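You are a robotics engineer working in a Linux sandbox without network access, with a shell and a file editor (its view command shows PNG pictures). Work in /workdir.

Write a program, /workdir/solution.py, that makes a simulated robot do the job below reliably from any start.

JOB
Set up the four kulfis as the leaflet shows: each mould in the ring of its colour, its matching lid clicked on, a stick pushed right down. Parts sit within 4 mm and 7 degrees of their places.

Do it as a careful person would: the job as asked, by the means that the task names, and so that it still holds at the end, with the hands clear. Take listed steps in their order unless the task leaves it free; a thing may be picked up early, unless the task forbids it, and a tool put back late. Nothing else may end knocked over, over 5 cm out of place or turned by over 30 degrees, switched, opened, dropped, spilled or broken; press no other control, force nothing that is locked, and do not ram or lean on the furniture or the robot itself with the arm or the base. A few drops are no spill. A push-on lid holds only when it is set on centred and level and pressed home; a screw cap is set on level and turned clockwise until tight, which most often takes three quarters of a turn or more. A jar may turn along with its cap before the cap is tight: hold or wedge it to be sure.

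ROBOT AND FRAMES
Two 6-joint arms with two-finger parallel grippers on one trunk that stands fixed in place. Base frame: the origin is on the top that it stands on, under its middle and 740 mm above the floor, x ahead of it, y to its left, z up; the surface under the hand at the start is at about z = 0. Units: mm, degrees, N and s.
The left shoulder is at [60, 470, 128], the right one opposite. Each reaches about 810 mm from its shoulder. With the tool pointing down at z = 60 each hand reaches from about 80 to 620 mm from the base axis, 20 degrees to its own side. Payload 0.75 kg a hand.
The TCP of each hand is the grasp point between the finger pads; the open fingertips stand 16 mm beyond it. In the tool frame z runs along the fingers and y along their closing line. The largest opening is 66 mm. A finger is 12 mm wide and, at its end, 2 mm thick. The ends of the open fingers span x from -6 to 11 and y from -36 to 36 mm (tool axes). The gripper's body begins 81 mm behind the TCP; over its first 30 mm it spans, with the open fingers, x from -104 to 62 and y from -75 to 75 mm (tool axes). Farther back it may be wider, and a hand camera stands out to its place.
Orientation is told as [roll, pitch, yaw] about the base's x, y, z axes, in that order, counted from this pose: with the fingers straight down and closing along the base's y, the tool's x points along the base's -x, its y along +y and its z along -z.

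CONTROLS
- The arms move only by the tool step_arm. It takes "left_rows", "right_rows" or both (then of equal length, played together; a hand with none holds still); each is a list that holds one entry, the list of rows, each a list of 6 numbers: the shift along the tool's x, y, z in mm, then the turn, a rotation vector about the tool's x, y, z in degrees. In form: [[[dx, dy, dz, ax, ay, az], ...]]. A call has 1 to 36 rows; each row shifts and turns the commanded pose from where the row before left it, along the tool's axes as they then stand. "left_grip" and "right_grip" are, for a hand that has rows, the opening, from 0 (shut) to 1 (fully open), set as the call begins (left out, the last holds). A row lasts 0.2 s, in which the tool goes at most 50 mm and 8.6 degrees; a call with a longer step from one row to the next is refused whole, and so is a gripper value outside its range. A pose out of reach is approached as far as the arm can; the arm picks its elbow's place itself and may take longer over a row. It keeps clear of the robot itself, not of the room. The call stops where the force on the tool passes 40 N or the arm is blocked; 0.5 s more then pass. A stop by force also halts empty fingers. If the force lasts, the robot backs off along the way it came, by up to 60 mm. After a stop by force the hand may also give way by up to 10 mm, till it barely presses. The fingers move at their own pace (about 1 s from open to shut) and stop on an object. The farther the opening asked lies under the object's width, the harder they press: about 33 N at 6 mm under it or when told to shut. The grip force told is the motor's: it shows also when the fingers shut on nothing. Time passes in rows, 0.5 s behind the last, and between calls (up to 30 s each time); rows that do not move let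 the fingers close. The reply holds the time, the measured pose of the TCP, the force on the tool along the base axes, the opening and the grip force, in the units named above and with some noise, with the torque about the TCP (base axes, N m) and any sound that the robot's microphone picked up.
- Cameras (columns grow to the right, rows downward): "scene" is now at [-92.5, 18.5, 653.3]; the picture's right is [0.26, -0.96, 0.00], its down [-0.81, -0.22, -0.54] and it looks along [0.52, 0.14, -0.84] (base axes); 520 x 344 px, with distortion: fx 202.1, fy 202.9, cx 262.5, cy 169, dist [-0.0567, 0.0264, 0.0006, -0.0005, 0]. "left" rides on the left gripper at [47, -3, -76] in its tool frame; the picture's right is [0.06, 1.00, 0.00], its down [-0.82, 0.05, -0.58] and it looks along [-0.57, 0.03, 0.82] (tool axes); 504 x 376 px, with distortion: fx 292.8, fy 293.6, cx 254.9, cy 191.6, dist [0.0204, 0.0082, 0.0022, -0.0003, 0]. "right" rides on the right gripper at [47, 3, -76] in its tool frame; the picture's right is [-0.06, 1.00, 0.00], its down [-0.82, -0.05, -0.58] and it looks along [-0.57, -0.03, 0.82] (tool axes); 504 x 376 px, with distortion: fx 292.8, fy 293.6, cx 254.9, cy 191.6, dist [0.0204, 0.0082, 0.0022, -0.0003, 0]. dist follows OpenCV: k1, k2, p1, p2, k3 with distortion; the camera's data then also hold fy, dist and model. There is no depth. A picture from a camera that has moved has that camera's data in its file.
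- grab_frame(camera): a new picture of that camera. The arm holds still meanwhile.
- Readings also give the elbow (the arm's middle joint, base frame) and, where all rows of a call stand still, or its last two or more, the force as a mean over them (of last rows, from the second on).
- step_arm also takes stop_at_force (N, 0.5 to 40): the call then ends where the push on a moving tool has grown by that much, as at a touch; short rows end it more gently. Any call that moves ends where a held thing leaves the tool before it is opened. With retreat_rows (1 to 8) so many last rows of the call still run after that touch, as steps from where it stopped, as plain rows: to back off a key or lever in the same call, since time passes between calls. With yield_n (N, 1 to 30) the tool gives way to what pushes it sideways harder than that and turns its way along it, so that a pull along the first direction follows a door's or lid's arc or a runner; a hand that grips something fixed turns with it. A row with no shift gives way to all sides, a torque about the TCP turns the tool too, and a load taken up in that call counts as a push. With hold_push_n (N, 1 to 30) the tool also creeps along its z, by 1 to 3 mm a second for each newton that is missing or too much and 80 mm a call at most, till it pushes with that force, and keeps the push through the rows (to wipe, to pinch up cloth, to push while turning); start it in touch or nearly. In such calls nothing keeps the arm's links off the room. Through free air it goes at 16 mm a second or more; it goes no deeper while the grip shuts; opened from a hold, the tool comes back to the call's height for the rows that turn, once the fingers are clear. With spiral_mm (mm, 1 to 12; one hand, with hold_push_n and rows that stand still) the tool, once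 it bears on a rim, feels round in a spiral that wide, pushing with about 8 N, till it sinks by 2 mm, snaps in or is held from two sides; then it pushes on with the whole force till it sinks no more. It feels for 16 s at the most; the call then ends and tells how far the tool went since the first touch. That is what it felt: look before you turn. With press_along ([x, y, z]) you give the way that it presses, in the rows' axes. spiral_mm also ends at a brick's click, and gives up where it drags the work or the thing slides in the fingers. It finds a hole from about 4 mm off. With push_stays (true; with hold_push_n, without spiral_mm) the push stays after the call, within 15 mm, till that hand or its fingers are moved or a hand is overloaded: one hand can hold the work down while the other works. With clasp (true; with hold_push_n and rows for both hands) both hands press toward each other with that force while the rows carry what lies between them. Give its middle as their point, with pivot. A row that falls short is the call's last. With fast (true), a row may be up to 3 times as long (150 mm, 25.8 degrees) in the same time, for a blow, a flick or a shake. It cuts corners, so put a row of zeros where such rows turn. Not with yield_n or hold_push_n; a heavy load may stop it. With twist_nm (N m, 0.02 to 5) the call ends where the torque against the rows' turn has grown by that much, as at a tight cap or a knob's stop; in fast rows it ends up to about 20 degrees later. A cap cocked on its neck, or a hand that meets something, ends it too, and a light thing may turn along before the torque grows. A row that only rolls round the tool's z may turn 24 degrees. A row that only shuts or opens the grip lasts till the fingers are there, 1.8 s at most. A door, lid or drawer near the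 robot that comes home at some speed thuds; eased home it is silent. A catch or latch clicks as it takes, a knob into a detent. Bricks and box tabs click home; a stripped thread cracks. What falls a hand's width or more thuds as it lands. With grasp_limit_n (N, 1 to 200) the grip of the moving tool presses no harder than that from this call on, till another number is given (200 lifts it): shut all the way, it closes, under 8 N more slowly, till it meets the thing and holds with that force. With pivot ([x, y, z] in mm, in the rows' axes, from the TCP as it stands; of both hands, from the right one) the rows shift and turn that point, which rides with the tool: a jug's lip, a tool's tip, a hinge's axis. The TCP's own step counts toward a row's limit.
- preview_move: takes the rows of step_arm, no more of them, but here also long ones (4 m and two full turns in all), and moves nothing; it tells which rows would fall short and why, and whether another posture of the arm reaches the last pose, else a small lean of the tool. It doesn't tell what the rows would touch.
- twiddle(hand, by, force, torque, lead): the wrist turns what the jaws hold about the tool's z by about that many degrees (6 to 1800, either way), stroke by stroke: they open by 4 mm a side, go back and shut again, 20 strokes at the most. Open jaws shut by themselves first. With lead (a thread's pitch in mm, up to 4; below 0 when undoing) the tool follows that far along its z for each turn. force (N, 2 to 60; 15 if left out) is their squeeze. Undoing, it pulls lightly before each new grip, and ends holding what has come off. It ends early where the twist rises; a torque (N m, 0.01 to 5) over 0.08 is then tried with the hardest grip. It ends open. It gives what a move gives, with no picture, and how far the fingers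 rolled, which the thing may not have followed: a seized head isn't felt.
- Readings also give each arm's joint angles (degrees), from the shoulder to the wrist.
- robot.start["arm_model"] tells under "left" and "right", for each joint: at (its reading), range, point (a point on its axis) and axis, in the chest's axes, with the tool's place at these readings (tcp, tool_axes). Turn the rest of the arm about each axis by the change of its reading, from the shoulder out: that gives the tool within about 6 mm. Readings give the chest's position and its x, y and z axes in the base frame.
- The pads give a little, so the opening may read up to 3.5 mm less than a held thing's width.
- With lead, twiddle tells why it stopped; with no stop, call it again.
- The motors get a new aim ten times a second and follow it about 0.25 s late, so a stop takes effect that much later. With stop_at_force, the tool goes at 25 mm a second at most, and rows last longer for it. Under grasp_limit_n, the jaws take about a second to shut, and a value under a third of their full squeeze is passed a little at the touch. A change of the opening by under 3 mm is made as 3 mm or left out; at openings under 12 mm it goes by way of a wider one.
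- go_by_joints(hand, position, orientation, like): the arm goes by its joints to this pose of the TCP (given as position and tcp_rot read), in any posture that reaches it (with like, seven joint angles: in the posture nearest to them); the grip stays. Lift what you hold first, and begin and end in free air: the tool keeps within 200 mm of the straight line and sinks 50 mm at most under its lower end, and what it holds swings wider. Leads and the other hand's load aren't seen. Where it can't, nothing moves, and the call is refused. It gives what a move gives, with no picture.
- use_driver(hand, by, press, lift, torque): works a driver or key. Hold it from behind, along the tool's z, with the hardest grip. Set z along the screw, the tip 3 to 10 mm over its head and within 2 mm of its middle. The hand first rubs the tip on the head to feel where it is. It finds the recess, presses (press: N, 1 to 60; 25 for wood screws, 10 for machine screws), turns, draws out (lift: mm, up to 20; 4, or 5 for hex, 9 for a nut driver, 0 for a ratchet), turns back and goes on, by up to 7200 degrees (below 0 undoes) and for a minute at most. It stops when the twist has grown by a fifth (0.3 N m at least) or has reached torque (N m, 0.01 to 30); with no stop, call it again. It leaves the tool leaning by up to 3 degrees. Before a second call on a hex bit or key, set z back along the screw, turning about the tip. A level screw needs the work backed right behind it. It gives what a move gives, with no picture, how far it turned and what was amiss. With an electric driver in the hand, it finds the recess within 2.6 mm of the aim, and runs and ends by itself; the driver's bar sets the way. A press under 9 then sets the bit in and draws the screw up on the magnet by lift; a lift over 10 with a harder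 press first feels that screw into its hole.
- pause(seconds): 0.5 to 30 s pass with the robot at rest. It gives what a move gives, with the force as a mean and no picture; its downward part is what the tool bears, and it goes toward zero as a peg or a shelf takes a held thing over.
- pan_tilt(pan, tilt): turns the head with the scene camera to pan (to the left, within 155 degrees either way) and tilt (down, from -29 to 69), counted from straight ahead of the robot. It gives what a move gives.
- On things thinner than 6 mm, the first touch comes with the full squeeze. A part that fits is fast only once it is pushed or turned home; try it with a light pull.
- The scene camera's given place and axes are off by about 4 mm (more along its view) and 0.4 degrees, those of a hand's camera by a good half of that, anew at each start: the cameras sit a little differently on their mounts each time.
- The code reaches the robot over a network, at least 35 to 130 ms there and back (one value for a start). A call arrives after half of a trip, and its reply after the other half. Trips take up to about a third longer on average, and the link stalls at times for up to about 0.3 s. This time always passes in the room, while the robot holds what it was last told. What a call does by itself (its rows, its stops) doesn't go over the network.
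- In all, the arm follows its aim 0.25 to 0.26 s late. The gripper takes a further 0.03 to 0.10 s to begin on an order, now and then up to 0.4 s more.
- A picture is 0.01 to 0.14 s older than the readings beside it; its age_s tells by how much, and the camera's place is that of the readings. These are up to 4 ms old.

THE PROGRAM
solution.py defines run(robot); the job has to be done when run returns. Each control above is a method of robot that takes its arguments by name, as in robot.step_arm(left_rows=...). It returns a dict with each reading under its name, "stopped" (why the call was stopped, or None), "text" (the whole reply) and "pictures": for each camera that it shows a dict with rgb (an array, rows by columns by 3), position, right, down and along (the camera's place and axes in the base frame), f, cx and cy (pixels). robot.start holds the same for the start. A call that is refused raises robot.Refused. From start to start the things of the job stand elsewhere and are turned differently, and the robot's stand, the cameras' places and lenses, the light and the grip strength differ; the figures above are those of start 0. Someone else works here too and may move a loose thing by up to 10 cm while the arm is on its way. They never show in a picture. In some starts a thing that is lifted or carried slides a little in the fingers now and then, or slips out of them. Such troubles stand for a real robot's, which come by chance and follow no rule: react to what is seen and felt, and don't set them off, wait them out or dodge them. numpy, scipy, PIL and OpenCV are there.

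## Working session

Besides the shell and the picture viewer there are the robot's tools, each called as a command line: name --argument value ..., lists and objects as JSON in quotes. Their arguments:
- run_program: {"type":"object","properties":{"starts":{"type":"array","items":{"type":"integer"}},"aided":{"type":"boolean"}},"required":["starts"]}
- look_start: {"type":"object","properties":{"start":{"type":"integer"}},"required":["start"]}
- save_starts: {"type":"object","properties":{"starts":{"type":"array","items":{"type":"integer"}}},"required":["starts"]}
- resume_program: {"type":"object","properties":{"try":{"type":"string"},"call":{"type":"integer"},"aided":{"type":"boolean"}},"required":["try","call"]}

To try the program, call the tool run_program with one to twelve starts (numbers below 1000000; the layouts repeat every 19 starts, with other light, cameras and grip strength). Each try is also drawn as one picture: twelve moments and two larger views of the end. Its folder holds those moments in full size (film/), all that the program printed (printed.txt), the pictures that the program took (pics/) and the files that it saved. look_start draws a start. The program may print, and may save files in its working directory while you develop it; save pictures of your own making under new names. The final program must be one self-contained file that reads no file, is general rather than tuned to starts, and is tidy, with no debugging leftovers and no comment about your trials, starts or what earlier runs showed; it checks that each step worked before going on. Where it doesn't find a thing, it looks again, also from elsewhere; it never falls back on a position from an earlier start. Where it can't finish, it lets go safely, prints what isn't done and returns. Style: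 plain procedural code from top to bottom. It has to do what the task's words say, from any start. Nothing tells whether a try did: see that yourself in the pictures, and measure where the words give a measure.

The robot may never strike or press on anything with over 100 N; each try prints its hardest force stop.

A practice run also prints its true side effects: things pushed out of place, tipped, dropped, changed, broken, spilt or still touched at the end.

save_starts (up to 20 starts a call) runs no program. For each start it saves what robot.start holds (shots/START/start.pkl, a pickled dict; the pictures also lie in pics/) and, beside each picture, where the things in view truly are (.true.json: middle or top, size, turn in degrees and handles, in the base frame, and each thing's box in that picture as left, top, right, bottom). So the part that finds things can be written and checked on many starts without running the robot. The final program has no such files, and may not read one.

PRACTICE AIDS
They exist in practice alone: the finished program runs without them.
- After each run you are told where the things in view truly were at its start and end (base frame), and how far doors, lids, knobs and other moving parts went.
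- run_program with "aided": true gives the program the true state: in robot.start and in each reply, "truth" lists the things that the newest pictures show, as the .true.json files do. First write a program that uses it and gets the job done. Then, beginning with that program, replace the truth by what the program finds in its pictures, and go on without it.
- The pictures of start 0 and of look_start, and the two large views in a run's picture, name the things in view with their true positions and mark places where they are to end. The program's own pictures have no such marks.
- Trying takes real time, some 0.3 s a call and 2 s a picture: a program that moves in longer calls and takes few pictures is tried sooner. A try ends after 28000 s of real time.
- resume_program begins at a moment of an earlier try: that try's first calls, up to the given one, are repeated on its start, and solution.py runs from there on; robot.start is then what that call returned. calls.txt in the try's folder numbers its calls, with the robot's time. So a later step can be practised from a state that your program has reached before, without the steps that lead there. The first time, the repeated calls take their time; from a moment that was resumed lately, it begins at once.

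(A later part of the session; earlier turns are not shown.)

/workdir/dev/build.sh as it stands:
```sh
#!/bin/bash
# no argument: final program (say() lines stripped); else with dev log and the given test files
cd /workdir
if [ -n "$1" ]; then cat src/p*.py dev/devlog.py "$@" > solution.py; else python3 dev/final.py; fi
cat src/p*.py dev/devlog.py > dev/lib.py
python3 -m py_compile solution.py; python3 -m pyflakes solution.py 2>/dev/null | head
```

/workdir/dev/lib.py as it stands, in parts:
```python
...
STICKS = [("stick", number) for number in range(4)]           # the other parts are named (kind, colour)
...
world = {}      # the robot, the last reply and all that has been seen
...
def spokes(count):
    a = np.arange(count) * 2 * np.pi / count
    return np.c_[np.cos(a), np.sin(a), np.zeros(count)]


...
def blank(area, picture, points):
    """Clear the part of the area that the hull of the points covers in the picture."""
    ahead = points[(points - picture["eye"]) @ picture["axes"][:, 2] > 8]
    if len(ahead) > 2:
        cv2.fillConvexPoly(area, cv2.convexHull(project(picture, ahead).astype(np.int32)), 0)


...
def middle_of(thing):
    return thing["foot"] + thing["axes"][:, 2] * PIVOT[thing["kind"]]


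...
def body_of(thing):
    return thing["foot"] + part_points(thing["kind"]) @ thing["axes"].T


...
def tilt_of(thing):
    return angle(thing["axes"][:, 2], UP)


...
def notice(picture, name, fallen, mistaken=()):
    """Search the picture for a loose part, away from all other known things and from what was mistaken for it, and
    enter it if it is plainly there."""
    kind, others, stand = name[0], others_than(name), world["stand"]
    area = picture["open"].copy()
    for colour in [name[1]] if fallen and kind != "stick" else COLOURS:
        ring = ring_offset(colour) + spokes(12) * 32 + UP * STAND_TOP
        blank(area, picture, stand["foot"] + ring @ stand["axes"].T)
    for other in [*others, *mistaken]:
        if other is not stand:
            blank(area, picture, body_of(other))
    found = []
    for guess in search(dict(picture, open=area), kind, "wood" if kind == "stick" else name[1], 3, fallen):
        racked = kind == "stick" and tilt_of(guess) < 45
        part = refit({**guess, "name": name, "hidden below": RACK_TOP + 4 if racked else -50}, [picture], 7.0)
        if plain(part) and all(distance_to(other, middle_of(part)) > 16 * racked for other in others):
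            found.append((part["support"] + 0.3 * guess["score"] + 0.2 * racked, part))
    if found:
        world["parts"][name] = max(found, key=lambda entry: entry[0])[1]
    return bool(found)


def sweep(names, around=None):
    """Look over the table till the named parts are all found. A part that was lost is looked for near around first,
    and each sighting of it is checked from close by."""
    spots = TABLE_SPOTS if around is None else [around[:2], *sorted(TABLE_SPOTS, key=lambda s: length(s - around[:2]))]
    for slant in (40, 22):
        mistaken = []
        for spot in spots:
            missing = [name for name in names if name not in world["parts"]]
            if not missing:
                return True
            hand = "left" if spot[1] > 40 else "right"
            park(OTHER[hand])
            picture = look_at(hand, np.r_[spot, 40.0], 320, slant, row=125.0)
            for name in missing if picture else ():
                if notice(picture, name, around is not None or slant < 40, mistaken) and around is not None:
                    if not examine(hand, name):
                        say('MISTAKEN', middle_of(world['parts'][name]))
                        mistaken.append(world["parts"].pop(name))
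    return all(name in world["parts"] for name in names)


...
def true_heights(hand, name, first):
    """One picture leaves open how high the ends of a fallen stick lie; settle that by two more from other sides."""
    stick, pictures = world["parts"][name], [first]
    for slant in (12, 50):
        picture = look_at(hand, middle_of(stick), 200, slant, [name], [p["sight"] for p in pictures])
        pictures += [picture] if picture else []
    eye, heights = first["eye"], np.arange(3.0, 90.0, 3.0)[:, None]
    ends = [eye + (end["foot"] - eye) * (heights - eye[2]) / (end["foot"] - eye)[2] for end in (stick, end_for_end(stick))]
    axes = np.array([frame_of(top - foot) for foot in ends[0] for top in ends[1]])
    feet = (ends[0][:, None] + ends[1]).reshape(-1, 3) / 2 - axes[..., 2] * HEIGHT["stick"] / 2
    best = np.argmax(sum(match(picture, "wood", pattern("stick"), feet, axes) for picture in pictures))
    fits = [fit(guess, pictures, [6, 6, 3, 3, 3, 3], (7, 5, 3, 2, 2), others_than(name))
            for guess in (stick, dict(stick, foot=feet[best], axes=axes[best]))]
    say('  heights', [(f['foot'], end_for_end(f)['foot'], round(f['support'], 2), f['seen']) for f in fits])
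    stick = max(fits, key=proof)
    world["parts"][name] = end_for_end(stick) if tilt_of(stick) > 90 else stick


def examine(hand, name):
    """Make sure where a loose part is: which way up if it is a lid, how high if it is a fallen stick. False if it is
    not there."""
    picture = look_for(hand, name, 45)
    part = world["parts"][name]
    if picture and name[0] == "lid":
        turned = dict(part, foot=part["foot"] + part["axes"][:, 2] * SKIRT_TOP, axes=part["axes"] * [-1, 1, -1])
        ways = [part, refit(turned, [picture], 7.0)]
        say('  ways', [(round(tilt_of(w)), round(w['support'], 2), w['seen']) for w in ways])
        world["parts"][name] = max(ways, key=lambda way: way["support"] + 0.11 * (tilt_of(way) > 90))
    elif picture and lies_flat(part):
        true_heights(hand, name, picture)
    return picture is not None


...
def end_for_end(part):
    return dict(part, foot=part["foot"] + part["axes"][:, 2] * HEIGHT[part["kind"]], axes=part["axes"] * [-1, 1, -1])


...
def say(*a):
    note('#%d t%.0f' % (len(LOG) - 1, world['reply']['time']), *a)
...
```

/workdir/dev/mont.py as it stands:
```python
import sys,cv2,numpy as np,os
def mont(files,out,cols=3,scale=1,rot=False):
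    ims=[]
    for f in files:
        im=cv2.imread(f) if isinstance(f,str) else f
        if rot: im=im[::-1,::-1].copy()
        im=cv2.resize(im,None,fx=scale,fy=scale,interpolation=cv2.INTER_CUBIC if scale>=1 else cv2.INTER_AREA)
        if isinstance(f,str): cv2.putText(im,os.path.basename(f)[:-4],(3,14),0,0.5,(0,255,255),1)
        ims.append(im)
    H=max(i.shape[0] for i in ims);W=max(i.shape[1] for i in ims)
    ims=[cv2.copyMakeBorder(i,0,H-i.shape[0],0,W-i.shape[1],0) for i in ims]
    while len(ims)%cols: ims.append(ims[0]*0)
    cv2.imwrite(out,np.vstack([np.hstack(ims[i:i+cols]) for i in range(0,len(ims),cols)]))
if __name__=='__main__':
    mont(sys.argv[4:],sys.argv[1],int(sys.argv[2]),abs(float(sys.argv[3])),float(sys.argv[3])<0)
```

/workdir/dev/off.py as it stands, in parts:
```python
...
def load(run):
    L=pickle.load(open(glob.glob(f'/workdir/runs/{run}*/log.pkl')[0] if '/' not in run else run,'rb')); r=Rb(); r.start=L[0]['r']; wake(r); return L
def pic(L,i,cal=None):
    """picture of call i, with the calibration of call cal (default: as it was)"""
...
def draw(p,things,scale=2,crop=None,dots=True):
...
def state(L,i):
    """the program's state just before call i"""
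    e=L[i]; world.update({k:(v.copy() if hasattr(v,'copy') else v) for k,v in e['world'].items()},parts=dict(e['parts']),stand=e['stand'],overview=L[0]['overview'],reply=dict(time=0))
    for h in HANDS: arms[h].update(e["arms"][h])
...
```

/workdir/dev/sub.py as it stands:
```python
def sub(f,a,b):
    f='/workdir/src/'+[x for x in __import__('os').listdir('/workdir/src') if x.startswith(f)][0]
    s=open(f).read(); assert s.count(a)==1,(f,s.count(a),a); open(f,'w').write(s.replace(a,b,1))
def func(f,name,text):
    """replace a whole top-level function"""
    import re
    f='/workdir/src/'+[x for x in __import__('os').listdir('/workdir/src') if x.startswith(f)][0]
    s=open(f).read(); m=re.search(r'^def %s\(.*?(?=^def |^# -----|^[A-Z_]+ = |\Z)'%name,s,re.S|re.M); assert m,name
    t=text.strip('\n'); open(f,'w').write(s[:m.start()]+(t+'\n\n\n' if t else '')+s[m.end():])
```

```bash
cd /workdir; cat src/p7* src/p9*
```

```text
# ---------------------------------------------------------------- planning grasps

def hold_of(part, tilt, by_waist=False):
    """A part in the frame of a hand whose fingers come down on it, tilted from its axis by so much."""
    lowest, depth, width = GRASP[part["kind"]][:3]
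    axes = (about(1, -tilt) @ TOOL_DOWN).T
    corner, lead = 6 * abs(np.sin(np.radians(tilt))), depth * np.cos(np.radians(tilt))
    height = lowest + corner + lead
    if by_waist:
        height, width = WAIST[part["kind"]]
    elif part["kind"] == "lid" and abs(tilt) > 90:
        height, width = SKIRT_TOP - corner + lead, SKIRT_WIDTH
    return dict(name=part["name"], kind=part["kind"], tint=part["tint"], width=width, axes=axes,
                foot=-UP * depth - axes[:, 2] * height)


def end_for_end(part):
    return dict(part, foot=part["foot"] + part["axes"][:, 2] * HEIGHT[part["kind"]], axes=part["axes"] * [-1, 1, -1])


def hand_at(hold, thing, azimuth):
    """The hand's pose when the part that it holds is where the thing is."""
    tool = thing["axes"] @ about(2, azimuth) @ hold["axes"].T
    return thing["foot"] - tool @ hold["foot"], tool


def slope_by_rack(thing, tip, tool):
    """The slope for the closing line: a fallen stick that hugs the rack is taken leaning, so that one finger slides
    down the rack's side and behind it. Zero for all else."""
    if not (lies_flat(thing) and world["rack"]):
        return 0.0
    room = [distance_to(world["rack"], tip + side * 6 * tool[..., 1]) for side in (-1, 1)]
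    return 0.38 * np.sign(room[0] - room[1]) * (np.minimum(*room) < 5) * (np.abs(room[0] - room[1]) > 7)


def finger_room(hand, q, gap, thing):
    """The room for the fingertips at these joint poses round a thing, and the parts that they are meant to be near.
    They may touch the table beside a fallen stick, and shoulder a lying mould aside."""
    parts, tips = world["parts"], np.vstack(finger_pieces(gap)[:2])
    own = [name for name, part in parts.items() if name == thing["name"] or length((part["foot"] - thing["foot"])[:2]) < 8]
    touched = own + ["rack"] * bool(slope_by_rack(thing, *hand_pose(hand, q[0])))
    rolling = [name for name, part in parts.items() if name[0] == "mould" and 60 < tilt_of(part) < 120]
    floor = min(body_of(thing)[:, 2].min(), BOARD_TOP) - (14 if thing["kind"] == "stick" else 3)
    room = clearance(hand, q, tips, touched, floor, whole_arm=False).min()
    if rolling and room < 12:
        room = min(8 + room / 3, clearance(hand, q, tips, touched + rolling, floor, whole_arm=False).min())
    return room, own


def failed_near(hand, tip, tool):
    """A cost for hand poses like those in which this hand has had no luck."""
    return sum(5 * np.exp(-(length(tip - place) / 35) ** 2 - (length(turn_vector(tool @ axes.T)) / 35) ** 2)
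               for place, axes in arms[hand]["failed"])


def best_azimuth(hand, hold, thing, taking, limit=30.0):
    """From which side the hand best takes a part that is where the thing is, or puts it there: cost and azimuth.
    The empty hand comes or goes along its fingers, the part from above."""
    azimuths, gap = np.arange(-180.0, 180.0, 7.5), hold["width"] + 9
    tip, tool = hand_at(hold, thing, azimuths)
    above = (tip[:, 2] + (tool[:, 2] @ BODY.T).min(1)) > BOARD_TOP + 6
    best = (limit, None)
    if above.any():
        shifts = 0, -tool[..., 2] * STAND_OFF, UP * (40.0 if taking else GRASP[hold["kind"]][3])
        q = np.stack([joints_for(hand, tip + shift, tool) for shift in shifts], 1)
        smooth = np.nan_to_num(np.abs(q - q[:, :1]).max((1, 2)), nan=99.0) < 45
        stretched = (np.maximum(62 - q[:, 0, 2], 0) / 14) ** 2
        screening = 8 * np.maximum(-tool[..., 2] @ unit((shoulder(OTHER[hand]) - thing["foot"]) * [1, 1, 0]), 0) ** 2
        slope = slope_by_rack(thing, tip, tool)
        lean = np.abs(tool[:, 2, 1] - slope) * lies_flat(thing)
        costs = strain(q).max(1) + stretched + screening * (not taking) + failed_near(hand, tip, tool) + (lean / 0.1) ** 2 + 15 * np.abs(slope)
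        costs = np.where(smooth & above & (lean < 0.27) & (joint_margin(q).min(1) > 2), costs, np.inf)
        for i in np.argsort(costs):
            if costs[i] >= best[0]:
                break
            tight, own = finger_room(hand, q[i, :2], gap, thing)
            wide = clearance(hand, q[i], np.vstack([BODY, *finger_pieces(gap)[2:]]), own).min() if tight > 1 else 0.0
            cost = costs[i] + (max(12 - tight, 0) / 4) ** 2 + (max(24 - wide, 0) / 8) ** 2
            if wide > 5 and cost < best[0]:
                best = (cost, azimuths[i])
    return best if best[1] is not None else (np.inf, None)


def tilt_costs(hand, part, thing, taking, wanted=0.0, by_waist=False):
    """What it costs to take or put the part at the thing's place, for each tilt whose wanted cost is finite."""
    return np.array([best_azimuth(hand, hold_of(part, tilt, by_waist), thing, taking)[0] if np.isfinite(cost) else np.inf
                     for tilt, cost in zip(TILTS, np.broadcast_to(wanted, TILTS.shape))])


def bare_spots(part):
    """Places where the table is bare and has room around it, best first."""
    picture = world["overview"]
    x, y = np.meshgrid(np.arange(150.0, 420.0, 20.0), np.arange(-360.0, 560.0, 20.0))
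    spots = np.c_[x.ravel(), y.ravel(), np.zeros(x.size)]
    patch = spots[:, None] + np.vstack([spokes(12) * r for r in (20, 40, 55)])
    light = sample(cv2.GaussianBlur(picture["rgb"], (0, 0), 0.8), project(picture, patch)).min((1, 2))
    room = np.min([distance_to(thing, spots + UP * 25) for thing in obstacles([part["name"]])], 0)
    cost = np.maximum(130 - room, 0) + length(spots - (part["foot"] + world["stand"]["foot"]) / 2) / 6
    cost[(light < 0.6 * np.percentile(light, 90)) | (room < 60)] = np.inf
    found = [dict(kind="ring", foot=spots[i], axes=np.eye(3), score=-cost[i]) for i in np.flatnonzero(cost < np.inf)]
    return [spot["foot"] for spot in best_apart(found, 4, 110)]


def stopovers(part):
    """Poses in which the part could be left on the bare table."""
    rests = [(0.0, np.eye(3))] if part["kind"] != "stick" else []
    if part["kind"] == "lid":
        rests.append((HEIGHT["lid"], about(1, 180)))
    else:
        slope, height = (83.5, 15.5) if part["kind"] == "mould" else (90.0, 3.0)
        rests += [(height, about(2, yaw) @ about(1, slope)) for yaw in range(0, 360, 45)]
    return [dict(part, foot=spot + UP * height - axes[:, 2] * [1, 1, 0] * HEIGHT[part["kind"]] / 2, axes=axes)
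            for spot in bare_spots(part) for height, axes in rests]


def meeting_poses(part, taker):
    """Poses in mid-air in which the part's top points toward the hand that is to take it over."""
    return [dict(part, foot=np.array([x, 0.0, 230.0]), axes=about(2, yaw - 90 * MIRROR[taker]) @ about(1, slope))
            for x in (250, 340) for yaw in (-30, 0, 30) for slope in (65, 90, 115)]


def plan_meeting(giver, hold, put):
    """Where the giver best offers what it holds to the other hand, to which each tilt costs put at the goal.
    Returns the cost, the giver's joint pose and the taker's tilt."""
    arm, taker, best = arms[giver], OTHER[giver], (np.inf, None, None)
    held, arm["held"] = arm["held"], None
    for offered in meeting_poses(hold, taker):
        given = end_for_end(offered) if hold["kind"] == "stick" else offered
        cost, azimuth = best_azimuth(giver, hold, given, True)
        if cost + put.min() < best[0]:
            q = joints_for(giver, *hand_at(hold, given, azimuth))
            arm.update(planned=[q], offering=True)
            costs = cost + put + tilt_costs(taker, hold, offered, True, within(cost + put, best[0]))
            arm.update(planned=[], offering=False)
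            best = min(best, (costs.min(), q, TILTS[costs.argmin()]), key=lambda option: option[0])
    arm["held"] = held
    return best


def put_costs(hand, goal):
    """What each tilt of the grasp costs at the goal."""
    wanted = np.where(np.abs(TILTS) <= 90, (TILTS / 50) ** 2, np.inf)
    return wanted + tilt_costs(hand, goal, goal, False, wanted)


def within(costs, limit):
    return np.where(costs < limit, costs, np.inf)


def plan_route(part, goal, may_relay):
    """How to take a part and where to bring it: to its goal if one grasp can do that well, else to the other hand
    or to a bare spot from which it can be taken on. None if there is no way."""
    kind, fallen = part["kind"], tilt_of(part) > 45
    put = {hand: put_costs(hand, goal) for hand in HANDS}
    ends = [part, end_for_end(part)] if lies_flat(part) else [part]
    grasps = [dict(hand=hand, part=end, by_waist=False, costs=tilt_costs(hand, end, end, True))
              for hand in HANDS for end in ends]
    routes = []

    def consider(grasp, costs, to, stop=None):
        hold = hold_of(part, TILTS[costs.argmin()], grasp["by_waist"])
        routes.append(dict(grasp, cost=costs.min(), hold=hold, to=to, stop=stop))

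    def cheapest():
        return min(routes, key=lambda route: route["cost"])

    for grasp in grasps:
        consider(grasp, grasp["costs"] + put[grasp["hand"]], "seat")
    if cheapest()["cost"] > 2 * RELAY_COST and not may_relay:
        return None
    if kind == "stick" or kind == "lid" and tilt_of(part) > 75:
        awkward = (TILTS / 60) ** 2 if kind == "stick" else np.where(np.abs(TILTS) > 120, 0.0, np.inf)
        for grasp in grasps:
            consider(grasp, grasp["costs"] + awkward + min(put[OTHER[grasp["hand"]]].min(), 20) + HAND_OVER_COST, "other hand")
    if fallen and kind in WAIST and cheapest()["cost"] > 2 * RELAY_COST:
        grasps += [dict(hand=hand, part=part, by_waist=True, costs=tilt_costs(hand, part, part, True, by_waist=True) + 3)
                   for hand in HANDS]
    for stop in stopovers(part) if (fallen or kind != "stick") and cheapest()["cost"] > 1.5 * RELAY_COST else ():
        firsts = [within(grasp["costs"] + RELAY_COST, cheapest()["cost"]) for grasp in grasps]
        firsts = [first + tilt_costs(grasp["hand"], part, stop, False, first, grasp["by_waist"])
                  for grasp, first in zip(grasps, firsts)]
        left = min(cheapest()["cost"], 99.0) - np.min(firsts)
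        onward = min((put[h] + tilt_costs(h, part, stop, True, within(put[h], left))).min() for h in HANDS)
        for grasp, first in zip(grasps, firsts):
            consider(grasp, first + min(onward, 2 * HAND_OVER_COST if kind == "stick" else np.inf), "table", stop)
    best = cheapest()
    say('route', part['name'], part['foot'], 'tilt %.0f' % tilt_of(part), '%.1f' % best['cost'], best['hand'], round(np.degrees(np.arctan2(best['hold']['axes'][0, 2], -best['hold']['axes'][2, 2]))), 'waist' * best['by_waist'], best['to'], best['stop'] and (best['stop']['foot'], round(tilt_of(best['stop']))))
    return best if best["cost"] < np.inf else None


def plan_nudge(part):
    """How shut fingertips can best drag a part that can't be taken toward more room: the hand, its pose on top of the
    part, and the way. None if no hand gets there."""
    name, body = part["name"], body_of(part)
    middle = part["foot"] + part["axes"][:, 2] * HEIGHT[part["kind"]] * 0.6
    top = np.r_[middle[:2], body[length((body - middle)[:, :2]) < 16, 2].max()]

    def room(way):
        moved = body + way * NUDGE
        stretch = min(length(moved.mean(0) - shoulder(hand)) for hand in HANDS) - 520
        return min(leaflet_room(moved).min(), *(distance_to(thing, moved).min() for thing in obstacles([name]))) - max(stretch, 0)

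    yaw, lean, roll = (g.ravel() for g in np.meshgrid(np.arange(0, 360, 30), (0, 15, 30), np.arange(0, 360, 30)))
    tools = about(2, yaw) @ about(1, -lean) @ about(2, roll - yaw) @ TOOL_DOWN
    options = []
    for rank, way in enumerate(sorted(spokes(12), key=room, reverse=True)[:4]):
        tip = top - way * 8
        for hand in HANDS:
            q = np.stack([joints_for(hand, tip + shift, tools) for shift in (UP * STAND_OFF, 0, way * NUDGE)], 1)
            costs = strain(q).max(1) + lean / 15 + failed_near(hand, tip, tools) + 2 * rank
            options += [(costs[i], hand, q[i], tip, tools[i], way) for i in np.flatnonzero(joint_margin(q).min(1) > 2)]
    for _, hand, q, tip, tool, way in sorted(options, key=lambda option: option[0]):
        if np.abs(q - q[1]).max() < 45 and clearance(hand, q, hand_points(0.0), [name], floor=-9.0).min() > 4:
            return hand, tip, tool, way
    return None


# ---------------------------------------------------------------- the job

def find_stand():
    """With the arms out of the way, find the leaflet and the stand by the head camera, or else the stand by a hand's."""
    robot, stand = world["robot"], dict(score=0.0)
    for pan, tilt in ((8, 55), (25, 50), (-12, 50), (8, 42)):
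        take_readings(robot.pan_tilt(pan=pan, tilt=tilt))
        picture = take_picture("scene")
        world.setdefault("overview", picture)
        if world["leaflet"] is KEEP_OUT:
            world["leaflet"] = search_leaflet(picture)
        if stand["score"] < 0.4:
            stand = search_stand(picture)
        if stand["score"] >= 0.4 and world["leaflet"] is not KEEP_OUT:
            break
    for spot in TABLE_SPOTS:
        if stand["score"] >= 0.4:
            return stand
        hand = nearest_hand(np.r_[spot, 0.0])
        picture = look_at(hand, np.r_[spot, 40.0], 340, 30)
        stand = search_stand(picture) if picture else stand
        park(hand)
    return None


def nearest_hand(place):
    return min(HANDS, key=lambda hand: length(place - shoulder(hand)))


def prepare():
    """Find the stand, true up the arms on it, and find the parts. False if there is no working without more."""
    for _ in range(2):
        for hand in HANDS:
            park(hand)
        first_seen = world["stand"] = find_stand()
        if first_seen and calibrate():
            if world["leaflet"] is not KEEP_OUT:
                world["leaflet"]["foot"] += np.clip(world["stand"]["foot"] - first_seen["foot"], -15, 15)
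            sweep([(kind, colour) for kind in ("lid", "mould") for colour in COLOURS] + STICKS)
            place_rack()
            say('leaflet', world['leaflet'], 'rack', world['rack'])
            return True
    return False


def part_for(kind, colour):
    """The name of the part for this kulfi. Of the sticks: the one that is in it, else one just lost, else the nearest
    of those least tried."""
    if kind != "stick":
        return kind, colour
    ring, parts = seat(STICKS[0], colour)["foot"], world["parts"]
    usable = [name for name in STICKS if world["seated"].get(name, colour) == colour]
    return min(usable, key=lambda name: (name not in world["seated"], name not in world["lost"], world["goes"].get(name, 0),
                                         length(parts[name]["foot"] - ring) if name in parts else np.inf))


def finish_seated(name):
    """A part that is in its seat but not home: come down on it with the handier hand and drive it home."""
    part = world["parts"][name]
    for hand in HANDS:
        park(hand)
    costs = {hand: tilt_costs(hand, part, part, True) + (TILTS / 25) ** 2 for hand in HANDS}
    hand = min(HANDS, key=lambda h: costs[h].min())
    colour, hold = world["seated"][name], hold_of(part, TILTS[costs[hand].argmin()])
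    world["heard"] = ""
    if not approach(hand, hold):
        return hand, False
    if name[0] == "lid":
        grip(hand, GRASP["lid"][2] + 8)
    elif take(hand, hold):
        held, tool = arms[hand]["held"], hand_pose(hand)[1]
        lower(hand, colour, np.degrees(np.arctan2(*(tool @ held["axes"])[1::-1, 0])))
    else:
        return hand, False
    return hand, drive_home(hand, name[0])


def fetch(name, colour, may_relay):
    """Take a loose part and bring it into its seat, or to a stop on the way. Returns the hand, and whether it clicked."""
    hand = nearest_hand(world["parts"][name]["foot"])
    for _ in range(5):
        park(OTHER[hand])
        if name not in world["parts"]:
            break
        if not examine(hand, name):
            sweep([name], middle_of(world["parts"].pop(name)))
            continue
        goal = seat(name, colour)
        route = plan_route(world["parts"][name], goal, may_relay)
        if route is None:
            if may_relay and nudge(name):
                continue
            break
        if route["hand"] != hand:
            hand = route["hand"]
            continue
        world["parts"][name] = route["part"]
        if not (approach(hand, route["hold"]) and take(hand, route["hold"])):
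            continue
        if raise_part(hand):
            if route["to"] == "other hand" and hand_over(hand, goal):
                hand, route["to"] = OTHER[hand], "seat"
            if route["to"] == "seat" and insert(hand, colour):
                return hand, drive_home(hand, name[0])
            if route["to"] == "table" and holding(hand) and put_down(hand, route["stop"]):
                continue
        let_go(hand)
        break
    return hand, False


def deliver(name, colour, may_relay):
    """One go at getting a part home. True if it is seen there, or a lid was heard to click."""
    say('=====', name, colour)
    world["goes"][name] = world["goes"].get(name, 0) + 1
    last = world["lost"].pop(name, world["stand"]["foot"])
    if name not in world["parts"] and not sweep([name], last):
        return False
    again = name in world["seated"]
    hand, clicked = finish_seated(name) if again else fetch(name, colour, may_relay)
    last = middle_of(world["parts"][name]) if name in world["parts"] else world["lost"].get(name)
    if last is None or length((last - seat(name, colour)["foot"])[:2]) > 30:
        return False
    world["seated"].pop(name, None)
    rise = inspect(OTHER[hand], name, colour)
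    if clicked:
        world["parts"][name], world["seated"][name] = seat(name, colour), colour
    pressed = name[0] != "lid" or again and world["goes"][name] > 3
    if clicked or pressed and rise is not None and rise < (1.5 if name[0] == "lid" else 3.0):
        world["done"].add(name)
    elif name not in world["parts"]:
        world["lost"][name] = last
    return name in world["done"]


def fill(kind):
    """Give every kulfi its part of this kind, awkward ones first. True if all four are home."""
    def awkwardness(colour):
        part = world["parts"].get(part_for(kind, colour))
        far = length(seat((kind, colour), colour)["foot"] - shoulder(nearest_hand(part["foot"]))) if part else 0.0
        return far + 1000 * (part is not None and tilt_of(part) > 45)

    queue, tried = sorted(COLOURS, key=awkwardness, reverse=True), set()
    for _ in range(18):
        colour = queue.pop(0)
        name = part_for(kind, colour)
        if not deliver(name, colour, kind == "stick" or colour in tried or not queue):
            queue.insert(0 if name in world["lost"] else len(queue), colour)
        tried.add(colour)
        if not queue or must_stop():
            break
    return not queue


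def run(robot):
    wake(robot)
    if prepare():
        for kind in ("mould", "lid", "stick"):
            if not fill(kind):
                break
    for hand in HANDS:
        let_go(hand)
        if not park(hand):
            back_off(hand)
    home = {(name[0], world["seated"][name]) for name in world["done"]}
    missing = [f"{colour} {kind}" for kind in HOME for colour in COLOURS if (kind, colour) not in home]
    print("Not done: " + ", ".join(missing) if missing else "All four kulfis are set up.")
```

```bash
cd /workdir; cat src/p8*; cat dev/fp.py dev/th.py dev/t_full.py dev/t_drop.py dev/devlog.py
```

```text
# ---------------------------------------------------------------- handling parts

def with_axis(held, axis):
    """The hold with the part's axis set, and its own y axis along the fingers' closing line."""
    x = unit(np.cross([0.0, 1.0, 0.0], axis))
    return dict(held, axes=np.stack([x, np.cross(axis, x), axis], -1))


def holding(hand):
    """Whether the fingers still have their part; if not, it is noted as lost about here."""
    arm = arms[hand]
    if arm["held"] and not -4.5 < arm["gap"] - arm["held"]["width"] < 4.0:
        say('LOST', arm['held']['name'], arm['gap'])
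        world["lost"][arm["held"]["name"]] = middle_of(in_base(hand))
        arm["held"] = None
    return arm["held"] is not None


def back_off(hand):
    tip, tool = hand_pose(hand)
    return slide(hand, tip - tool[:, 2] * STAND_OFF, tool, 16.0) or slide(hand, tip + UP * STAND_OFF, tool, 16.0)


def approach(hand, hold):
    """Bring the open fingers round a part in stages, looking at it from each. True if they got there."""
    name, pictures = hold["name"], []
    part = world["parts"][name]
    azimuth = best_azimuth(hand, hold, part, True)[1]
    if azimuth is None:
        return False
    q, wide = joints_for(hand, *hand_at(hold, part, azimuth))[None], min(hold["width"] + 20, FULL_GAP)
    grip(hand, wide if not lies_flat(part) and finger_room(hand, q, wide, part)[0] > 7 else hold["width"] + 9)
    for back, shift, share in ((STAND_OFF, 5.0, 0.3), (18.0, 3.0, 0.0)):
        tip, tool = hand_at(hold, part, azimuth)
        tip = tip - tool[:, 2] * back
        if not (slide(hand, tip, tool) if pictures else travel(hand, joints_for(hand, tip, tool))):
            break
        learn_bias(hand)
        pictures.append(take_picture(hand))
        seen = refit(part, pictures[-1:], shift)
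        say('  pick look', back, seen['foot'] - part['foot'], 'tilt %.1f' % tilt_of(seen), '%.2f' % seen['support'], seen['seen'])
        if not plain(seen, share):
            break
        part = world["parts"][name] = refit(seen, pictures, 2.0)
    else:
        tip, tool = hand_at(hold, part, azimuth)
        lowest = (tip + np.vstack(finger_pieces(arms[hand]["gap"])) @ tool.T)[:, 2].min()
        above = max(BOARD_TOP + 4 - lowest, 0.0)            # a board may lie there, so the last bit goes by feel
        tip = tip + UP * above - tool[:, 1] * [1, 1, 0] * 13 * slope_by_rack(part, tip, tool)
        if slide(hand, tip, tool, 6.0) and settle(hand, tip, tool, 1.4, 3) < 4:
            return above == 0 or touch_down(hand, tip, tool, above + (5.0 if lies_flat(part) else 1.5))
    say('NO APPROACH', len(pictures))
    arms[hand]["failed"].append(hand_at(hold, part, azimuth))
    if pictures:
        back_off(hand)
    return False


def touch_down(hand, tip, tool, depth):
    """From this pose, let the hand down till it bears on something, by so much at the most."""
    if not slide(hand, tip, tool, 6.0):
        return False
    for sunk in np.arange(3.0, depth, 3.0):
        if arms[hand]["force"][2] > 4:
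            break
        slide(hand, tip - UP * sunk, tool, 6.0)
        say('   touch', sunk, hand_pose(hand)[0] - tip, 'F', arms[hand]['force'])
    return True


def nudge(name):
    """Bear lightly on a part that can't be taken, and drag or roll it out of its corner. True if that was done."""
    for hand in HANDS:
        park(hand)
    part = world["parts"][name]
    plan = plan_nudge(part)
    say('nudge', name, plan and (plan[0], plan[1], plan[2][:, 2], plan[3]))
    if plan is None:
        return False
    hand, tip, tool, way = plan
    arms[hand]["failed"].append((tip, tool))
    grip(hand, 0.0)
    if not travel(hand, joints_for(hand, tip + UP * STAND_OFF, tool)):
        return False
    if touch_down(hand, tip + UP * 10, tool, 25.0):
        path = joints_for(hand, hand_pose(hand)[0] - UP * 4 + way * np.linspace(0, NUDGE, 11)[:, None], tool)
        if not np.isnan(path).any() and follow(hand, path, 6.0):
            world["parts"][name] = dict(part, foot=part["foot"] + way * NUDGE * 0.6)
        say('  dragged', hand_pose(hand)[0] - tip, 'F', arms[hand]['force'])
    return slide(hand, hand_pose(hand)[0] + UP * STAND_OFF, tool)


def take(hand, hold):
    """Shut the fingers on the part that stands between them. True if they have it."""
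    arm, name = arms[hand], hold["name"]
    part, opening = world["parts"][name], arm["gap"]
    if not -4.5 < grip(hand, 0.0) - hold["width"] < 3.0:
        say('MISSED', arm['gap'], hand_pose(hand)[0])
        arm["failed"].append(hand_pose(hand))
        grip(hand, opening)
        back_off(hand)
        return False
    tip, tool = hand_pose(hand)
    axis, height = unit(tool.T @ part["axes"][:, 2] * [1, 0, 1]), -hold["foot"] @ hold["axes"][:, 2]
    gripped = tool.T @ (part["foot"] + part["axes"][:, 2] * height - tip) * [1, 0, 1]
    arm["held"] = with_axis(dict(hold, foot=gripped - axis * height), axis)
    say('  gripped', arm['gap'], arm['held']['foot'] - hold['foot'])
    del world["parts"][name]
    world["seated"].pop(name, None)
    return True


def raise_part(hand):
    """Lift the held part straight up, clear of what it stands in. True if the hand still has it."""
    part, (tip, tool) = in_base(hand), hand_pose(hand)
    in_stand = distance_to(world["stand"], part["foot"] * [1, 1, 0] + UP * 20) < 0
    slide(hand, tip + UP * max(40.0, (MOUTH[part["kind"]] + 20 - part["foot"][2]) * in_stand), tool, 8.0)
    return holding(hand)


def release(hand):
    """Open the fingers a little and note where the part is left."""
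    part = in_base(hand)
    grip(hand, part["width"] + 8)
    arms[hand]["held"] = None
    world["parts"][part["name"]] = part


def pose_over(hand, goal, azimuth, height):
    """The hand's pose with its part's foot at this height over the goal."""
    return hand_at(arms[hand]["held"], dict(goal, foot=np.r_[goal["foot"][:2], height]), azimuth)


def put_down(hand, stop):
    """Lower the held part onto the table in this pose till it touches, and leave it."""
    azimuth, floor = best_azimuth(hand, arms[hand]["held"], stop, False)[1], stop["foot"][2]
    if azimuth is None or not travel(hand, joints_for(hand, *pose_over(hand, stop, azimuth, floor + 45))):
        return False
    touch_down(hand, *pose_over(hand, stop, azimuth, floor + 12), 22.0)
    if holding(hand):
        release(hand)
    back_off(hand)
    return True


def hand_over(giver, goal):
    """Offer the held part to the other hand, which takes it by its free end. True if that hand has it."""
    arm, taker = arms[giver], OTHER[giver]
    hold, name, put = arm["held"], arm["held"]["name"], put_costs(taker, goal)
    cost, q, tilt = plan_meeting(giver, hold, np.minimum(put, np.where(np.abs(TILTS) < 50, 30.0, np.inf)))
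    say('meeting', cost, q, tilt)
    if q is None or not travel(giver, q, 3) or not holding(giver):
        return False
    part = in_base(giver)
    world["parts"][name] = end_for_end(part) if name[0] == "stick" else part
    arm.update(held=None, offering=True)
    new_hold = hold_of(part, tilt)
    taken = any(look_for(taker, name, 65) and approach(taker, new_hold) and take(taker, new_hold) for _ in range(2))
    if taken:
        grip(giver, hold["width"] + 14)
        back_off(giver)
    arm.update(held=None if taken else hold, offering=False)
    world["parts"].pop(name, None)
    park(giver if taken else taker)
    return taken and holding(taker)


def watch(hand, colour, views):
    """The other hand looks at the held part and at what is to take it, from a new side. The hold is then corrected
    so that the part lies against it as the views show. False if one of the two isn't seen."""
    arm, part = arms[hand], in_base(hand)
    anchor = under(part["kind"], colour)
    aim = (seat(part["name"], colour)["foot"] * [1, 1, 0] + UP * MOUTH[part["kind"]] + part["foot"]) / 2
    for _ in range(3):
        picture = look_at(OTHER[hand], aim, 180, 66, [anchor["name"], part["name"], "stand"],
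                          [view["sight"] for view in views], 100.0)
        if not picture or not holding(hand):
            return False
        view = anchored(picture, anchor)
        views.append(dict(sight=picture["sight"]))
        if view is None:
            continue
        tip, tool = hand_pose(hand)
        view = dict(view, eye=(view["eye"] - tip) @ tool, axes=tool.T @ view["axes"])
        found = find_in_hand(arm["held"], view)
        say('  held', found['foot'] - arm['held']['foot'], turn_vector(found['axes'] @ arm['held']['axes'].T)[:2], '%.2f' % found['support'], found['seen'])
        if plain(found, 0.4):
            views[-1] = view
            both = fit(found, [view for view in views if "eye" in view][-2:], [3, 3, 3, 1.5, 3, 1.5], (6, 4, 2, 2))
            say('  joint', both['foot'] - arm['held']['foot'], turn_vector(both['axes'] @ arm['held']['axes'].T)[:2], '%.2f' % both['support'])
            agree = both["support"] > 0.85 * found["support"]
            held = both if agree else found
            arm["held"] = with_axis(held, held["axes"][:, 2])
            if agree:
                return True
    return False


def find_in_hand(held, view):
    """The held part fitted to a view in the hand's frame: near where it is believed, else slid or swung in the grip."""
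    spread = [5, 4, 5, 1.5, 5, 1.5]
    best = max((fit(held, [view], spread, reaches) for reaches in ((5, 3, 2, 2), (14, 10, 6, 4, 2, 2))), key=proof)
    for swing in (-10, 10, -20, 20, -32, 32) if best["support"] < SUPPORT[held["kind"]] + 0.05 else ():
        swung = dict(held, foot=about(1, swing) @ held["foot"], axes=about(1, swing) @ held["axes"])
        best = max(best, fit(swung, [view], spread, (16, 10, 6, 4, 2, 2)), key=proof)
    return best


def line_up(hand, colour, azimuth):
    """Bring the held part just over its seat and true it up there by the other hand's camera. True if that worked."""
    arm, kind = arms[hand], arms[hand]["held"]["kind"]
    goal, mouth, views = seat(arm["held"]["name"], colour), MOUTH[kind], []
    if not travel(hand, joints_for(hand, *pose_over(hand, goal, azimuth, mouth + 36))):
        return False
    arm["planned"] = [joints_for(hand, *pose_over(hand, goal, azimuth, z)) for z in np.linspace(HOME[kind], mouth, 4)]
    lined = (holding(hand) and watch(hand, colour, views) and slide(hand, *pose_over(hand, goal, azimuth, mouth + 14))
             and holding(hand) and watch(hand, colour, views))
    arm["planned"] = []
    return lined


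def lower(hand, colour, azimuth):
    """Let the held part down into its seat. False if it bears on something before it is in."""
    arm, kind = arms[hand], arms[hand]["held"]["kind"]
    goal, bottom = seat(arm["held"]["name"], colour), DESCENT[kind][-1]
    if in_base(hand)["foot"][2] > MOUTH[kind]:
        tip, tool = pose_over(hand, goal, azimuth, MOUTH[kind] + 6)
        slide(hand, tip, tool, 6.0)
        learn_bias(hand)
        if not holding(hand) or settle(hand, tip, tool, 0.9, 6, arm["held"]["foot"], height_counts=False) > 4:
            return False
    for height in (*DESCENT[kind], bottom - 2, bottom - 4, bottom - 7):
        if holding(hand) and in_base(hand)["foot"][2] > max(height, bottom + 1.5):
            slide(hand, *pose_over(hand, goal, azimuth, height), 5.0)
            if holding(hand): say('   down', height, in_base(hand)['foot'] - goal['foot'] * [1, 1, 0], 'F', arm['force'])
            if arm["force"][2] > 6:
                break
    return holding(hand) and in_base(hand)["foot"][2] < MOUTH[kind] - {"mould": 32, "lid": 2.5, "stick": 12}[kind]


def bear_down(hand, tip, tool, most, travel_limit):
    """From this pose, press straight down harder and harder: till a snap is heard, the force is most, or the hand
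    has sunk by travel_limit. Then ease off. True if a snap was heard."""
    arm = arms[hand]
    q = joints_for(hand, tip, tool)
    _, _, joints, axes = chain(hand, q + arm["zero"])
    give = -np.cross(axes, tip - joints)[:, 2] / 1000 / STIFFNESS
    for force in np.arange(6.0, most + 12, 3.5):
        command = q + sag(hand, q) + arm["bias"] + give * force
        went = send(hand, [*np.linspace(arm["command"], command, 4)[1:], command])
        say('   press', force, hand_pose(hand)[0] - tip, 'F', arm['force'], world['heard'])
        if not went or "snap" in world["heard"] or arm["force"][2] > most or hand_pose(hand)[0][2] < tip[2] - travel_limit:
            break
    send(hand, np.linspace(arm["command"], arm["q"] + sag(hand, arm["q"]) + arm["bias"], 7)[1:])
    return "snap" in world["heard"]


def drive_home(hand, kind):
    """With the part in its seat: push a stick to the bottom, press a lid on beside its hub. Then let go.
    True if a lid clicked."""
    tip, tool = hand_pose(hand)
    if kind == "stick":
        bear_down(hand, tip, tool, 10.0, 14.0)
    if holding(hand):
        release(hand)
    clicked = kind == "lid" and ("snap" in world["heard"] or bear_down(hand, tip - UP * 1.5, tool, 35.0, 9.0))
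    back_off(hand)
    return clicked


def insert(hand, colour):
    """Bring the held part into its seat, in a few goes if need be. True once it is in."""
    arm = arms[hand]
    name = arm["held"]["name"]
    for _ in range(3):
        azimuth = best_azimuth(hand, arm["held"], seat(name, colour), False)[1]
        if azimuth is None:
            return False
        world["heard"] = ""
        if line_up(hand, colour, azimuth) and lower(hand, colour, azimuth):
            return True
        say('NOT IN', azimuth)
        if not holding(hand) or (in_base(hand)["foot"][2] < MOUTH[name[0]] + 25 and not raise_part(hand)):
            return False
        arm["failed"].append(hand_at(arm["held"], seat(name, colour), azimuth))
        check_stand(OTHER[hand], colour)
        park(OTHER[hand])
    return False


def let_go(hand):
    """Leave what the hand holds on the bare table, or failing that as low as it gets."""
    if not holding(hand):
        return
    part = in_base(hand)
    standing = [dict(part, foot=spot, axes=np.eye(3)) for spot in bare_spots(part)]
    if not any(holding(hand) and put_down(hand, stop) for stop in stopovers(part) + standing) and holding(hand):
        release(hand)
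        back_off(hand)
import sys, importlib
from off import *
import lib
if sys.argv[1]=='old':
    import lib_before, inspect
    exec(inspect.getsource(lib_before.measure_edges), lib.__dict__)
tp=fp=fn=0; sup=[]; bad=[]
for run in ('20','23','26','27','37','38'):
    L=load(f'runs/027_start{run}/log.pkl')
    for i in frames(L)[::2]:
        if i+1>=len(L) or 'world' not in L[i] or L[i]['kw']['camera']=='scene': continue
        if ('lid','pink') not in L[i]['world']['done']: continue
        missing=[n for n in STICKS if n not in L[i]['parts']]
        if not missing or any(L[i]['arms'][h]['held'] for h in HANDS): continue
        state(L,i); world['rack']=None; p=pic(L,i)
        # where fallen sticks truly are about now
        tr=[np.array(t['centre']) for j in range(max(i-25,0),min(i+25,len(L))) for t in L[j]['r'].get('truth',[]) if t['name'].endswith('stick') and 30<t['tilt']<150]
        if notice(p,missing[0],True):
            s=world['parts'][missing[0]]; m=s['foot']+s['axes'][:,2]*57.5
            if tr and min(length((m-t)[:2]) for t in tr)<45: tp+=1; sup.append(s['support'])
            else: fp+=1; bad.append((run,i,m.round().tolist(),round(float(tilt_of(s))),round(float(s['support']),2),s['seen']))
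        else: fn+=1
print(sys.argv[1],'true',tp,'false',fp,'none',fn,np.percentile(sup,[10,50]).round(2)); print(bad)
from off import *
import lib, re
for run in ('027_start20','027_start23','027_start26','027_start27','027_start37','027_start38','028_start20'):
    L=load(f'runs/{run}/log.pkl'); out=[]
    for l in open(f'runs/{run}/log.txt'):
        if ' heights ' not in l: continue
        i=int(l.split()[0][1:]); fr=[j for j in frames(L) if j<=i][-3:]
        state(L,i); world['rack']=None
        ps=[pic(L,j) for j in fr]; state(L,i); world['rack']=None
        for p in ps: p['sight']=UP
        name=[n for n in STICKS if n in L[i]['parts'] and n in L[i+1]['parts'] and L[i]['parts'][n] is not L[i+1]['parts'][n] and lies_flat(L[i]['parts'][n])]
        if not name: continue
        it=iter(ps[1:]); lib.look_at=lambda *a,**k: next(it); lib.say=lambda *a: None
        lib.true_heights(ps[0]['camera'],name[0],ps[0]); s=world['parts'][name[0]]
        m=s['foot']+s['axes'][:,2]*57.5
        tr=[np.array(t['centre']) for j in fr for t in L[j]['r'].get('truth',[]) if t['name'].endswith('stick')]
        out.append((i,float(round(s['support'],2)),int(min([length(m-t) for t in tr]+[999]))))
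    print(run,out)
_run = run
def run(robot):
    try: _run(spy(robot))
    finally: dump()

# dev test: parts are let go in mid-carry
_send, _run = send, run
DROPPED, DROP_P = set(), dict(mould=0.6, lid=0.6, stick=0.85)
def send(hand, commands, **options):
    arm = arms[hand]; held = arm['held']
    if held and not options and len(commands) > 6 and held['name'] not in DROPPED and length(np.diff(chain(hand, np.array(commands))[0], axis=0)).max() > 20:
        DROPPED.add(held['name'])
        if RNG.random() < DROP_P[held['kind']]:
            k = int(RNG.integers(3, min(len(commands) - 1, 10)))
            if not _send(hand, commands[:k]): return False
            say('DROP', held['name'], 'row', k, 'of', len(commands), in_base(hand)['foot'], 'tilt %.0f' % tilt_of(in_base(hand)))
            _send(hand, commands[k:k + 3], **{hand + '_grip': 1.0})
            take_readings(world['robot'].pause(seconds=1.5))
            _send(hand, [arm['command']] * 2, **{hand + '_grip': 0.0}); arm['gap'] = 0.0
            return False
    return _send(hand, commands, **options)
_sweep = sweep
def sweep(names, around=None):
    ok = _sweep(names, around)
    if around is not None:
        p = world['parts'].get(names[0])
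        say('FOUND' if ok else 'NOTFOUND', names[0], *((p['foot'] + p['axes'][:, 2] * HEIGHT[p['kind']] / 2, 'tilt %.0f' % tilt_of(p), '%.2f' % p['support'], p['seen']) if p else ()),
            'true', [(t['t']['centre'], t['t']['tilt']) for k, t in true_parts(world.get('truth', [])).items() if k == names[0] and k[0] != 'stick' or k[0] == names[0][0] == 'stick' and t['t']['tilt'] > 8])
    return ok
_deliver, TRIES = deliver, {}
def deliver(name, colour, may_relay):
    below = dict(lid='mould', stick='lid').get(name[0])
    TRIES[name[0], colour] = TRIES.get((name[0], colour), 0) + 1
    if below and (below, colour) not in world['done']: return True
    if TRIES[name[0], colour] > 5:
        say('GIVEUP', name, colour); return True
    return _deliver(name, colour, may_relay)
def run(robot):
    global RNG
    RNG = np.random.default_rng(int(abs(robot.start['left_position'][0]) * 10))
    try: _run(spy(robot))
    finally: dump()



import pickle, time, builtins
LOGFILE = open('log.txt', 'w') if __name__ != 'lib' else None
def note(*a): builtins.print(*a, file=LOGFILE, flush=True)
np.set_printoptions(precision=2, suppress=True, linewidth=190)
LOG = []
SNAPS = []
def spy(robot):
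    class Spy:
        Refused = robot.Refused
        start = robot.start
        def __getattr__(self, name):
            f = getattr(robot, name)
            def call(**kw):
                r = f(**kw)
                extra = {k: v for k, v in r.items() if k not in robot.start and 'allow' not in k and 'mean force' not in k and 'so far' not in k and k not in ('taken', 'truth')}
                if r.get('stopped') or extra: note('   !! #%d' % len(LOG), name, r.get('stopped'), extra)
                if 'truth' in r: world['truth'] = r['truth']
                LOG.append(dict(call=name, kw=kw, r={k: v for k, v in r.items() if k != 'text'}, parts=dict(world['parts']), stand=world['stand'], world={k: (v.copy() if k in ('home', 'white') else v) for k, v in world.items() if k not in ('robot', 'reply', 'parts', 'stand', 'truth', 'overview')},
                                arms={h: {k: (v.copy() if hasattr(v, 'copy') else v) for k, v in arms[h].items()} for h in arms}))
                return r
            return call
    LOG.append(dict(call='start', r=robot.start))
    return Spy()
def dump():
    LOG[0]['overview'] = world.get('overview')
    pickle.dump(LOG, open('log.pkl', 'wb'))
def say(*a):
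    note('#%d t%.0f' % (len(LOG) - 1, world['reply']['time']), *a)
def thing(name):
    return [t for t in world['robot'].start['truth'] if t['name'] == name][0]
NAMES = dict(mango='yellow', pistachio='green', rose='pink', chocolate='brown')
def true_parts(truth):
    out = {}; n = 0
    for t in truth:
        w = t['name'].split()
        if w[-1] not in ('mould', 'lid', 'stick'): continue
        kind = w[-1]; tint = NAMES.get(w[0], w[0]) if kind != 'stick' else 'wood'
        axes = about(2, t['yaw']) @ about(1, t['tilt'])
        name = (kind, tint) if kind != 'stick' else (kind, n); n += kind == 'stick'
        out[name] = dict(kind=kind, tint=tint, axes=axes, foot=np.array(t['centre']) - axes[:, 2] * HEIGHT[kind] / 2, t=t)
    return out

def restore(robot, run, call):
    """state just before call + 1 of an earlier try"""
    L = pickle.load(open(f'/workdir/runs/{run}/log.pkl', 'rb')); e = L[call + 1]
    world.clear(); world.update(e['world'], robot=spy(robot), parts=dict(e['parts']), stand=e['stand'], overview=L[0]['overview'], reply=L[call]['r'])
    for h in HANDS: arms[h] = e['arms'][h]
    LOG[:] = [dict(x, r={k: v for k, v in x['r'].items() if k != 'pictures'}) if i else x for i, x in enumerate(L[:call + 1])]
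```

```bash
cd /workdir; cp -r src dev/old/src_028; ./py - <<'E'
from sub import *
sub('p6', '''    stick = max(fits, key=proof)
    world["parts"][name] = end_for_end(stick) if tilt_of(stick) > 90 else stick
''', '''    stick = max(fits, key=proof)
    world["parts"][name] = end_for_end(stick) if tilt_of(stick) > 90 else stick
    return stick["support"] > 0.55
''')
sub('p6', '''settle that by two more from other sides."""''', '''settle that by two more from other sides.
    False if they don't agree on a stick."""''')
sub('p6', '''        true_heights(hand, name, picture)
    return picture is not None''', '''        return true_heights(hand, name, picture)
    return picture is not None''')
sub('p6', '''        if other is not stand:
            blank(area, picture, body_of(other))
''', '''        if other is not stand:
            blank(area, picture, (body_of(other)[:, None] + spokes(4) * 5 * (fallen and kind == "stick")).reshape(-1, 3))
''')
sub('p6', '''            found.append((part["support"] + 0.3 * guess["score"] + 0.2 * racked, part))''',
'''            usual = 0.2 * racked + 0.1 * (kind == "stick" and tilt_of(guess) > 85)
            found.append((part["support"] + 0.3 * guess["score"] + usual, part))''')
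sub('p6', '''                if notice(picture, name, around is not None or slant < 40, mistaken) and around is not None:
                    if not examine(hand, name):
                        say('MISTAKEN', middle_of(world['parts'][name]))
                        mistaken.append(world["parts"].pop(name))
''', '''                for _ in range(3):
                    seen = notice(picture, name, around is not None or slant < 40, mistaken)
                    if not seen or around is None or examine(hand, name):
                        break
                    say('MISTAKEN', middle_of(world['parts'][name]))
                    mistaken.append(world["parts"].pop(name))
''')
E
dev/build.sh dev/t_full.py; time ./py dev/fp.py new
```

```text
new true 48 false 30 none 152 [0.8  0.93]
[('20', 8, [514.0, -12.0, 18.0], 72, 0.86, 83), ('20', 21, [495.0, -18.0, 18.0], 72, 0.85, 68), ('20', 26, [501.0, -51.0, 29.0], 55, 0.87, 52), ('20', 48, [482.0, -170.0, 69.0], 0, 0.92, 64), ('20', 899, [504.0, -171.0, 29.0], 55, 0.82, 84), ('20', 937, [523.0, -166.0, 29.0], 55, 0.96, 84), ('20', 1021, [517.0, -131.0, 29.0], 55, 0.87, 84), ('20', 1105, [517.0, -131.0, 29.0], 55, 0.87, 84), ('23', 8, [435.0, -148.0, 68.0], 1, 0.94, 62), ('23', 26, [468.0, -144.0, 64.0], 1, 0.98, 60), ('23', 49, [437.0, -265.0, 68.0], 1, 0.92, 62), ('26', 8, [422.0, -137.0, 61.0], 3, 1.0, 49), ('26', 12, [431.0, -183.0, 64.0], 3, 0.92, 60), ('26', 16, [432.0, -245.0, 66.0], 2, 1.0, 61), ('26', 25, [440.0, -175.0, 68.0], 0, 0.98, 62), ('26', 29, [438.0, -148.0, 69.0], 0, 0.83, 65), ('26', 44, [438.0, -267.0, 67.0], 0, 0.95, 62), ('27', 8, [455.0, -100.0, 65.0], 1, 0.97, 60), ('27', 34, [446.0, -32.0, 68.0], 2, 0.94, 62), ('27', 553, [427.0, 192.0, 71.0], 2, 1.0, 63), ('27', 775, [461.0, -121.0, 29.0], 55, 0.84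, 85), ('27', 1129, [443.0, 21.0, 29.0], 55, 0.98, 84), ('37', 21, [230.0, 43.0, 29.0], 55, 0.94, 69), ('37', 30, [259.0, 119.0, 66.0], 3, 0.89, 61), ('38', 12, [469.0, -94.0, 18.0], 72, 0.83, 84), ('38', 17, [447.0, -83.0, 18.0], 72, 0.9, 82), ('38', 31, [325.0, 73.0, 66.0], 1, 0.81, 57), ('38', 36, [532.0, -153.0, 6.0], 90, 0.84, 51), ('38', 46, [476.0, -225.0, 67.0], 0, 1.0, 62), ('38', 642, [465.0, -66.0, 29.0], 55, 0.98, 84)]
real	3m14.678s
user	4m20.868s
sys	0m10.899s
```

```bash
cd /workdir; cat > /tmp/a.py <<'E'
from off import *
import lib
ims=[]
for run,i in (('20',937),('20',1021),('27',1129),('38',642),('27',553),('27',775)):
    L=load(f'runs/027_start{run}/log.pkl')
    state(L,i); world['rack']=None; p=pic(L,i)
    missing=[n for n in STICKS if n not in L[i]['parts']]
    notice(p,missing[0],True)
    print(run,i,missing,[(n,world['parts'][n]['foot'].round()) for n in STICKS if n in world['parts']])
    ims.append(draw(p,[world['parts'][n] for n in STICKS if n in world['parts']],1))
mont(ims,'v/a.png',3,1)
E
cp /tmp/a.py dev/tmp_a.py; ./py dev/tmp_a.py
```

```text
20 937 [('stick', 0)] [(('stick', 0), array([ 567., -151.,   -4.])), (('stick', 1), array([306., 268.,  20.])), (('stick', 2), array([398., 157.,  39.])), (('stick', 3), array([352., 212.,  20.]))]
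20 1021 [('stick', 0)] [(('stick', 0), array([ 552., -162.,   -4.])), (('stick', 1), array([306., 268.,  20.])), (('stick', 2), array([398., 157.,  20.])), (('stick', 3), array([352., 212.,  20.]))]
27 1129 [('stick', 1)] [(('stick', 0), array([324., 204.,  20.])), (('stick', 1), array([444., -26.,  -4.])), (('stick', 2), array([288., 266.,  20.])), (('stick', 3), array([153.,  59.,   1.]))]
38 642 [('stick', 2)] [(('stick', 0), array([ 488., -225.,    3.])), (('stick', 1), array([ 489., -184.,    4.])), (('stick', 2), array([ 493., -104.,   -4.])), (('stick', 3), array([457., 197.,  20.]))]
27 553 [('stick', 2)] [(('stick', 0), array([432., -86.,   7.])), (('stick', 1), array([ 429., -163.,    7.])), (('stick', 2), array([425., 193.,  14.])), (('stick', 3), array([ 429., -124.,    8.]))]
27 775 [('stick', 1)] [(('stick', 0), array([324., 204.,  20.])), (('stick', 1), array([ 504., -101.,   -4.])), (('stick', 2), array([288., 266.,  20.])), (('stick', 3), array([ 481., -122.,   -0.]))]
```

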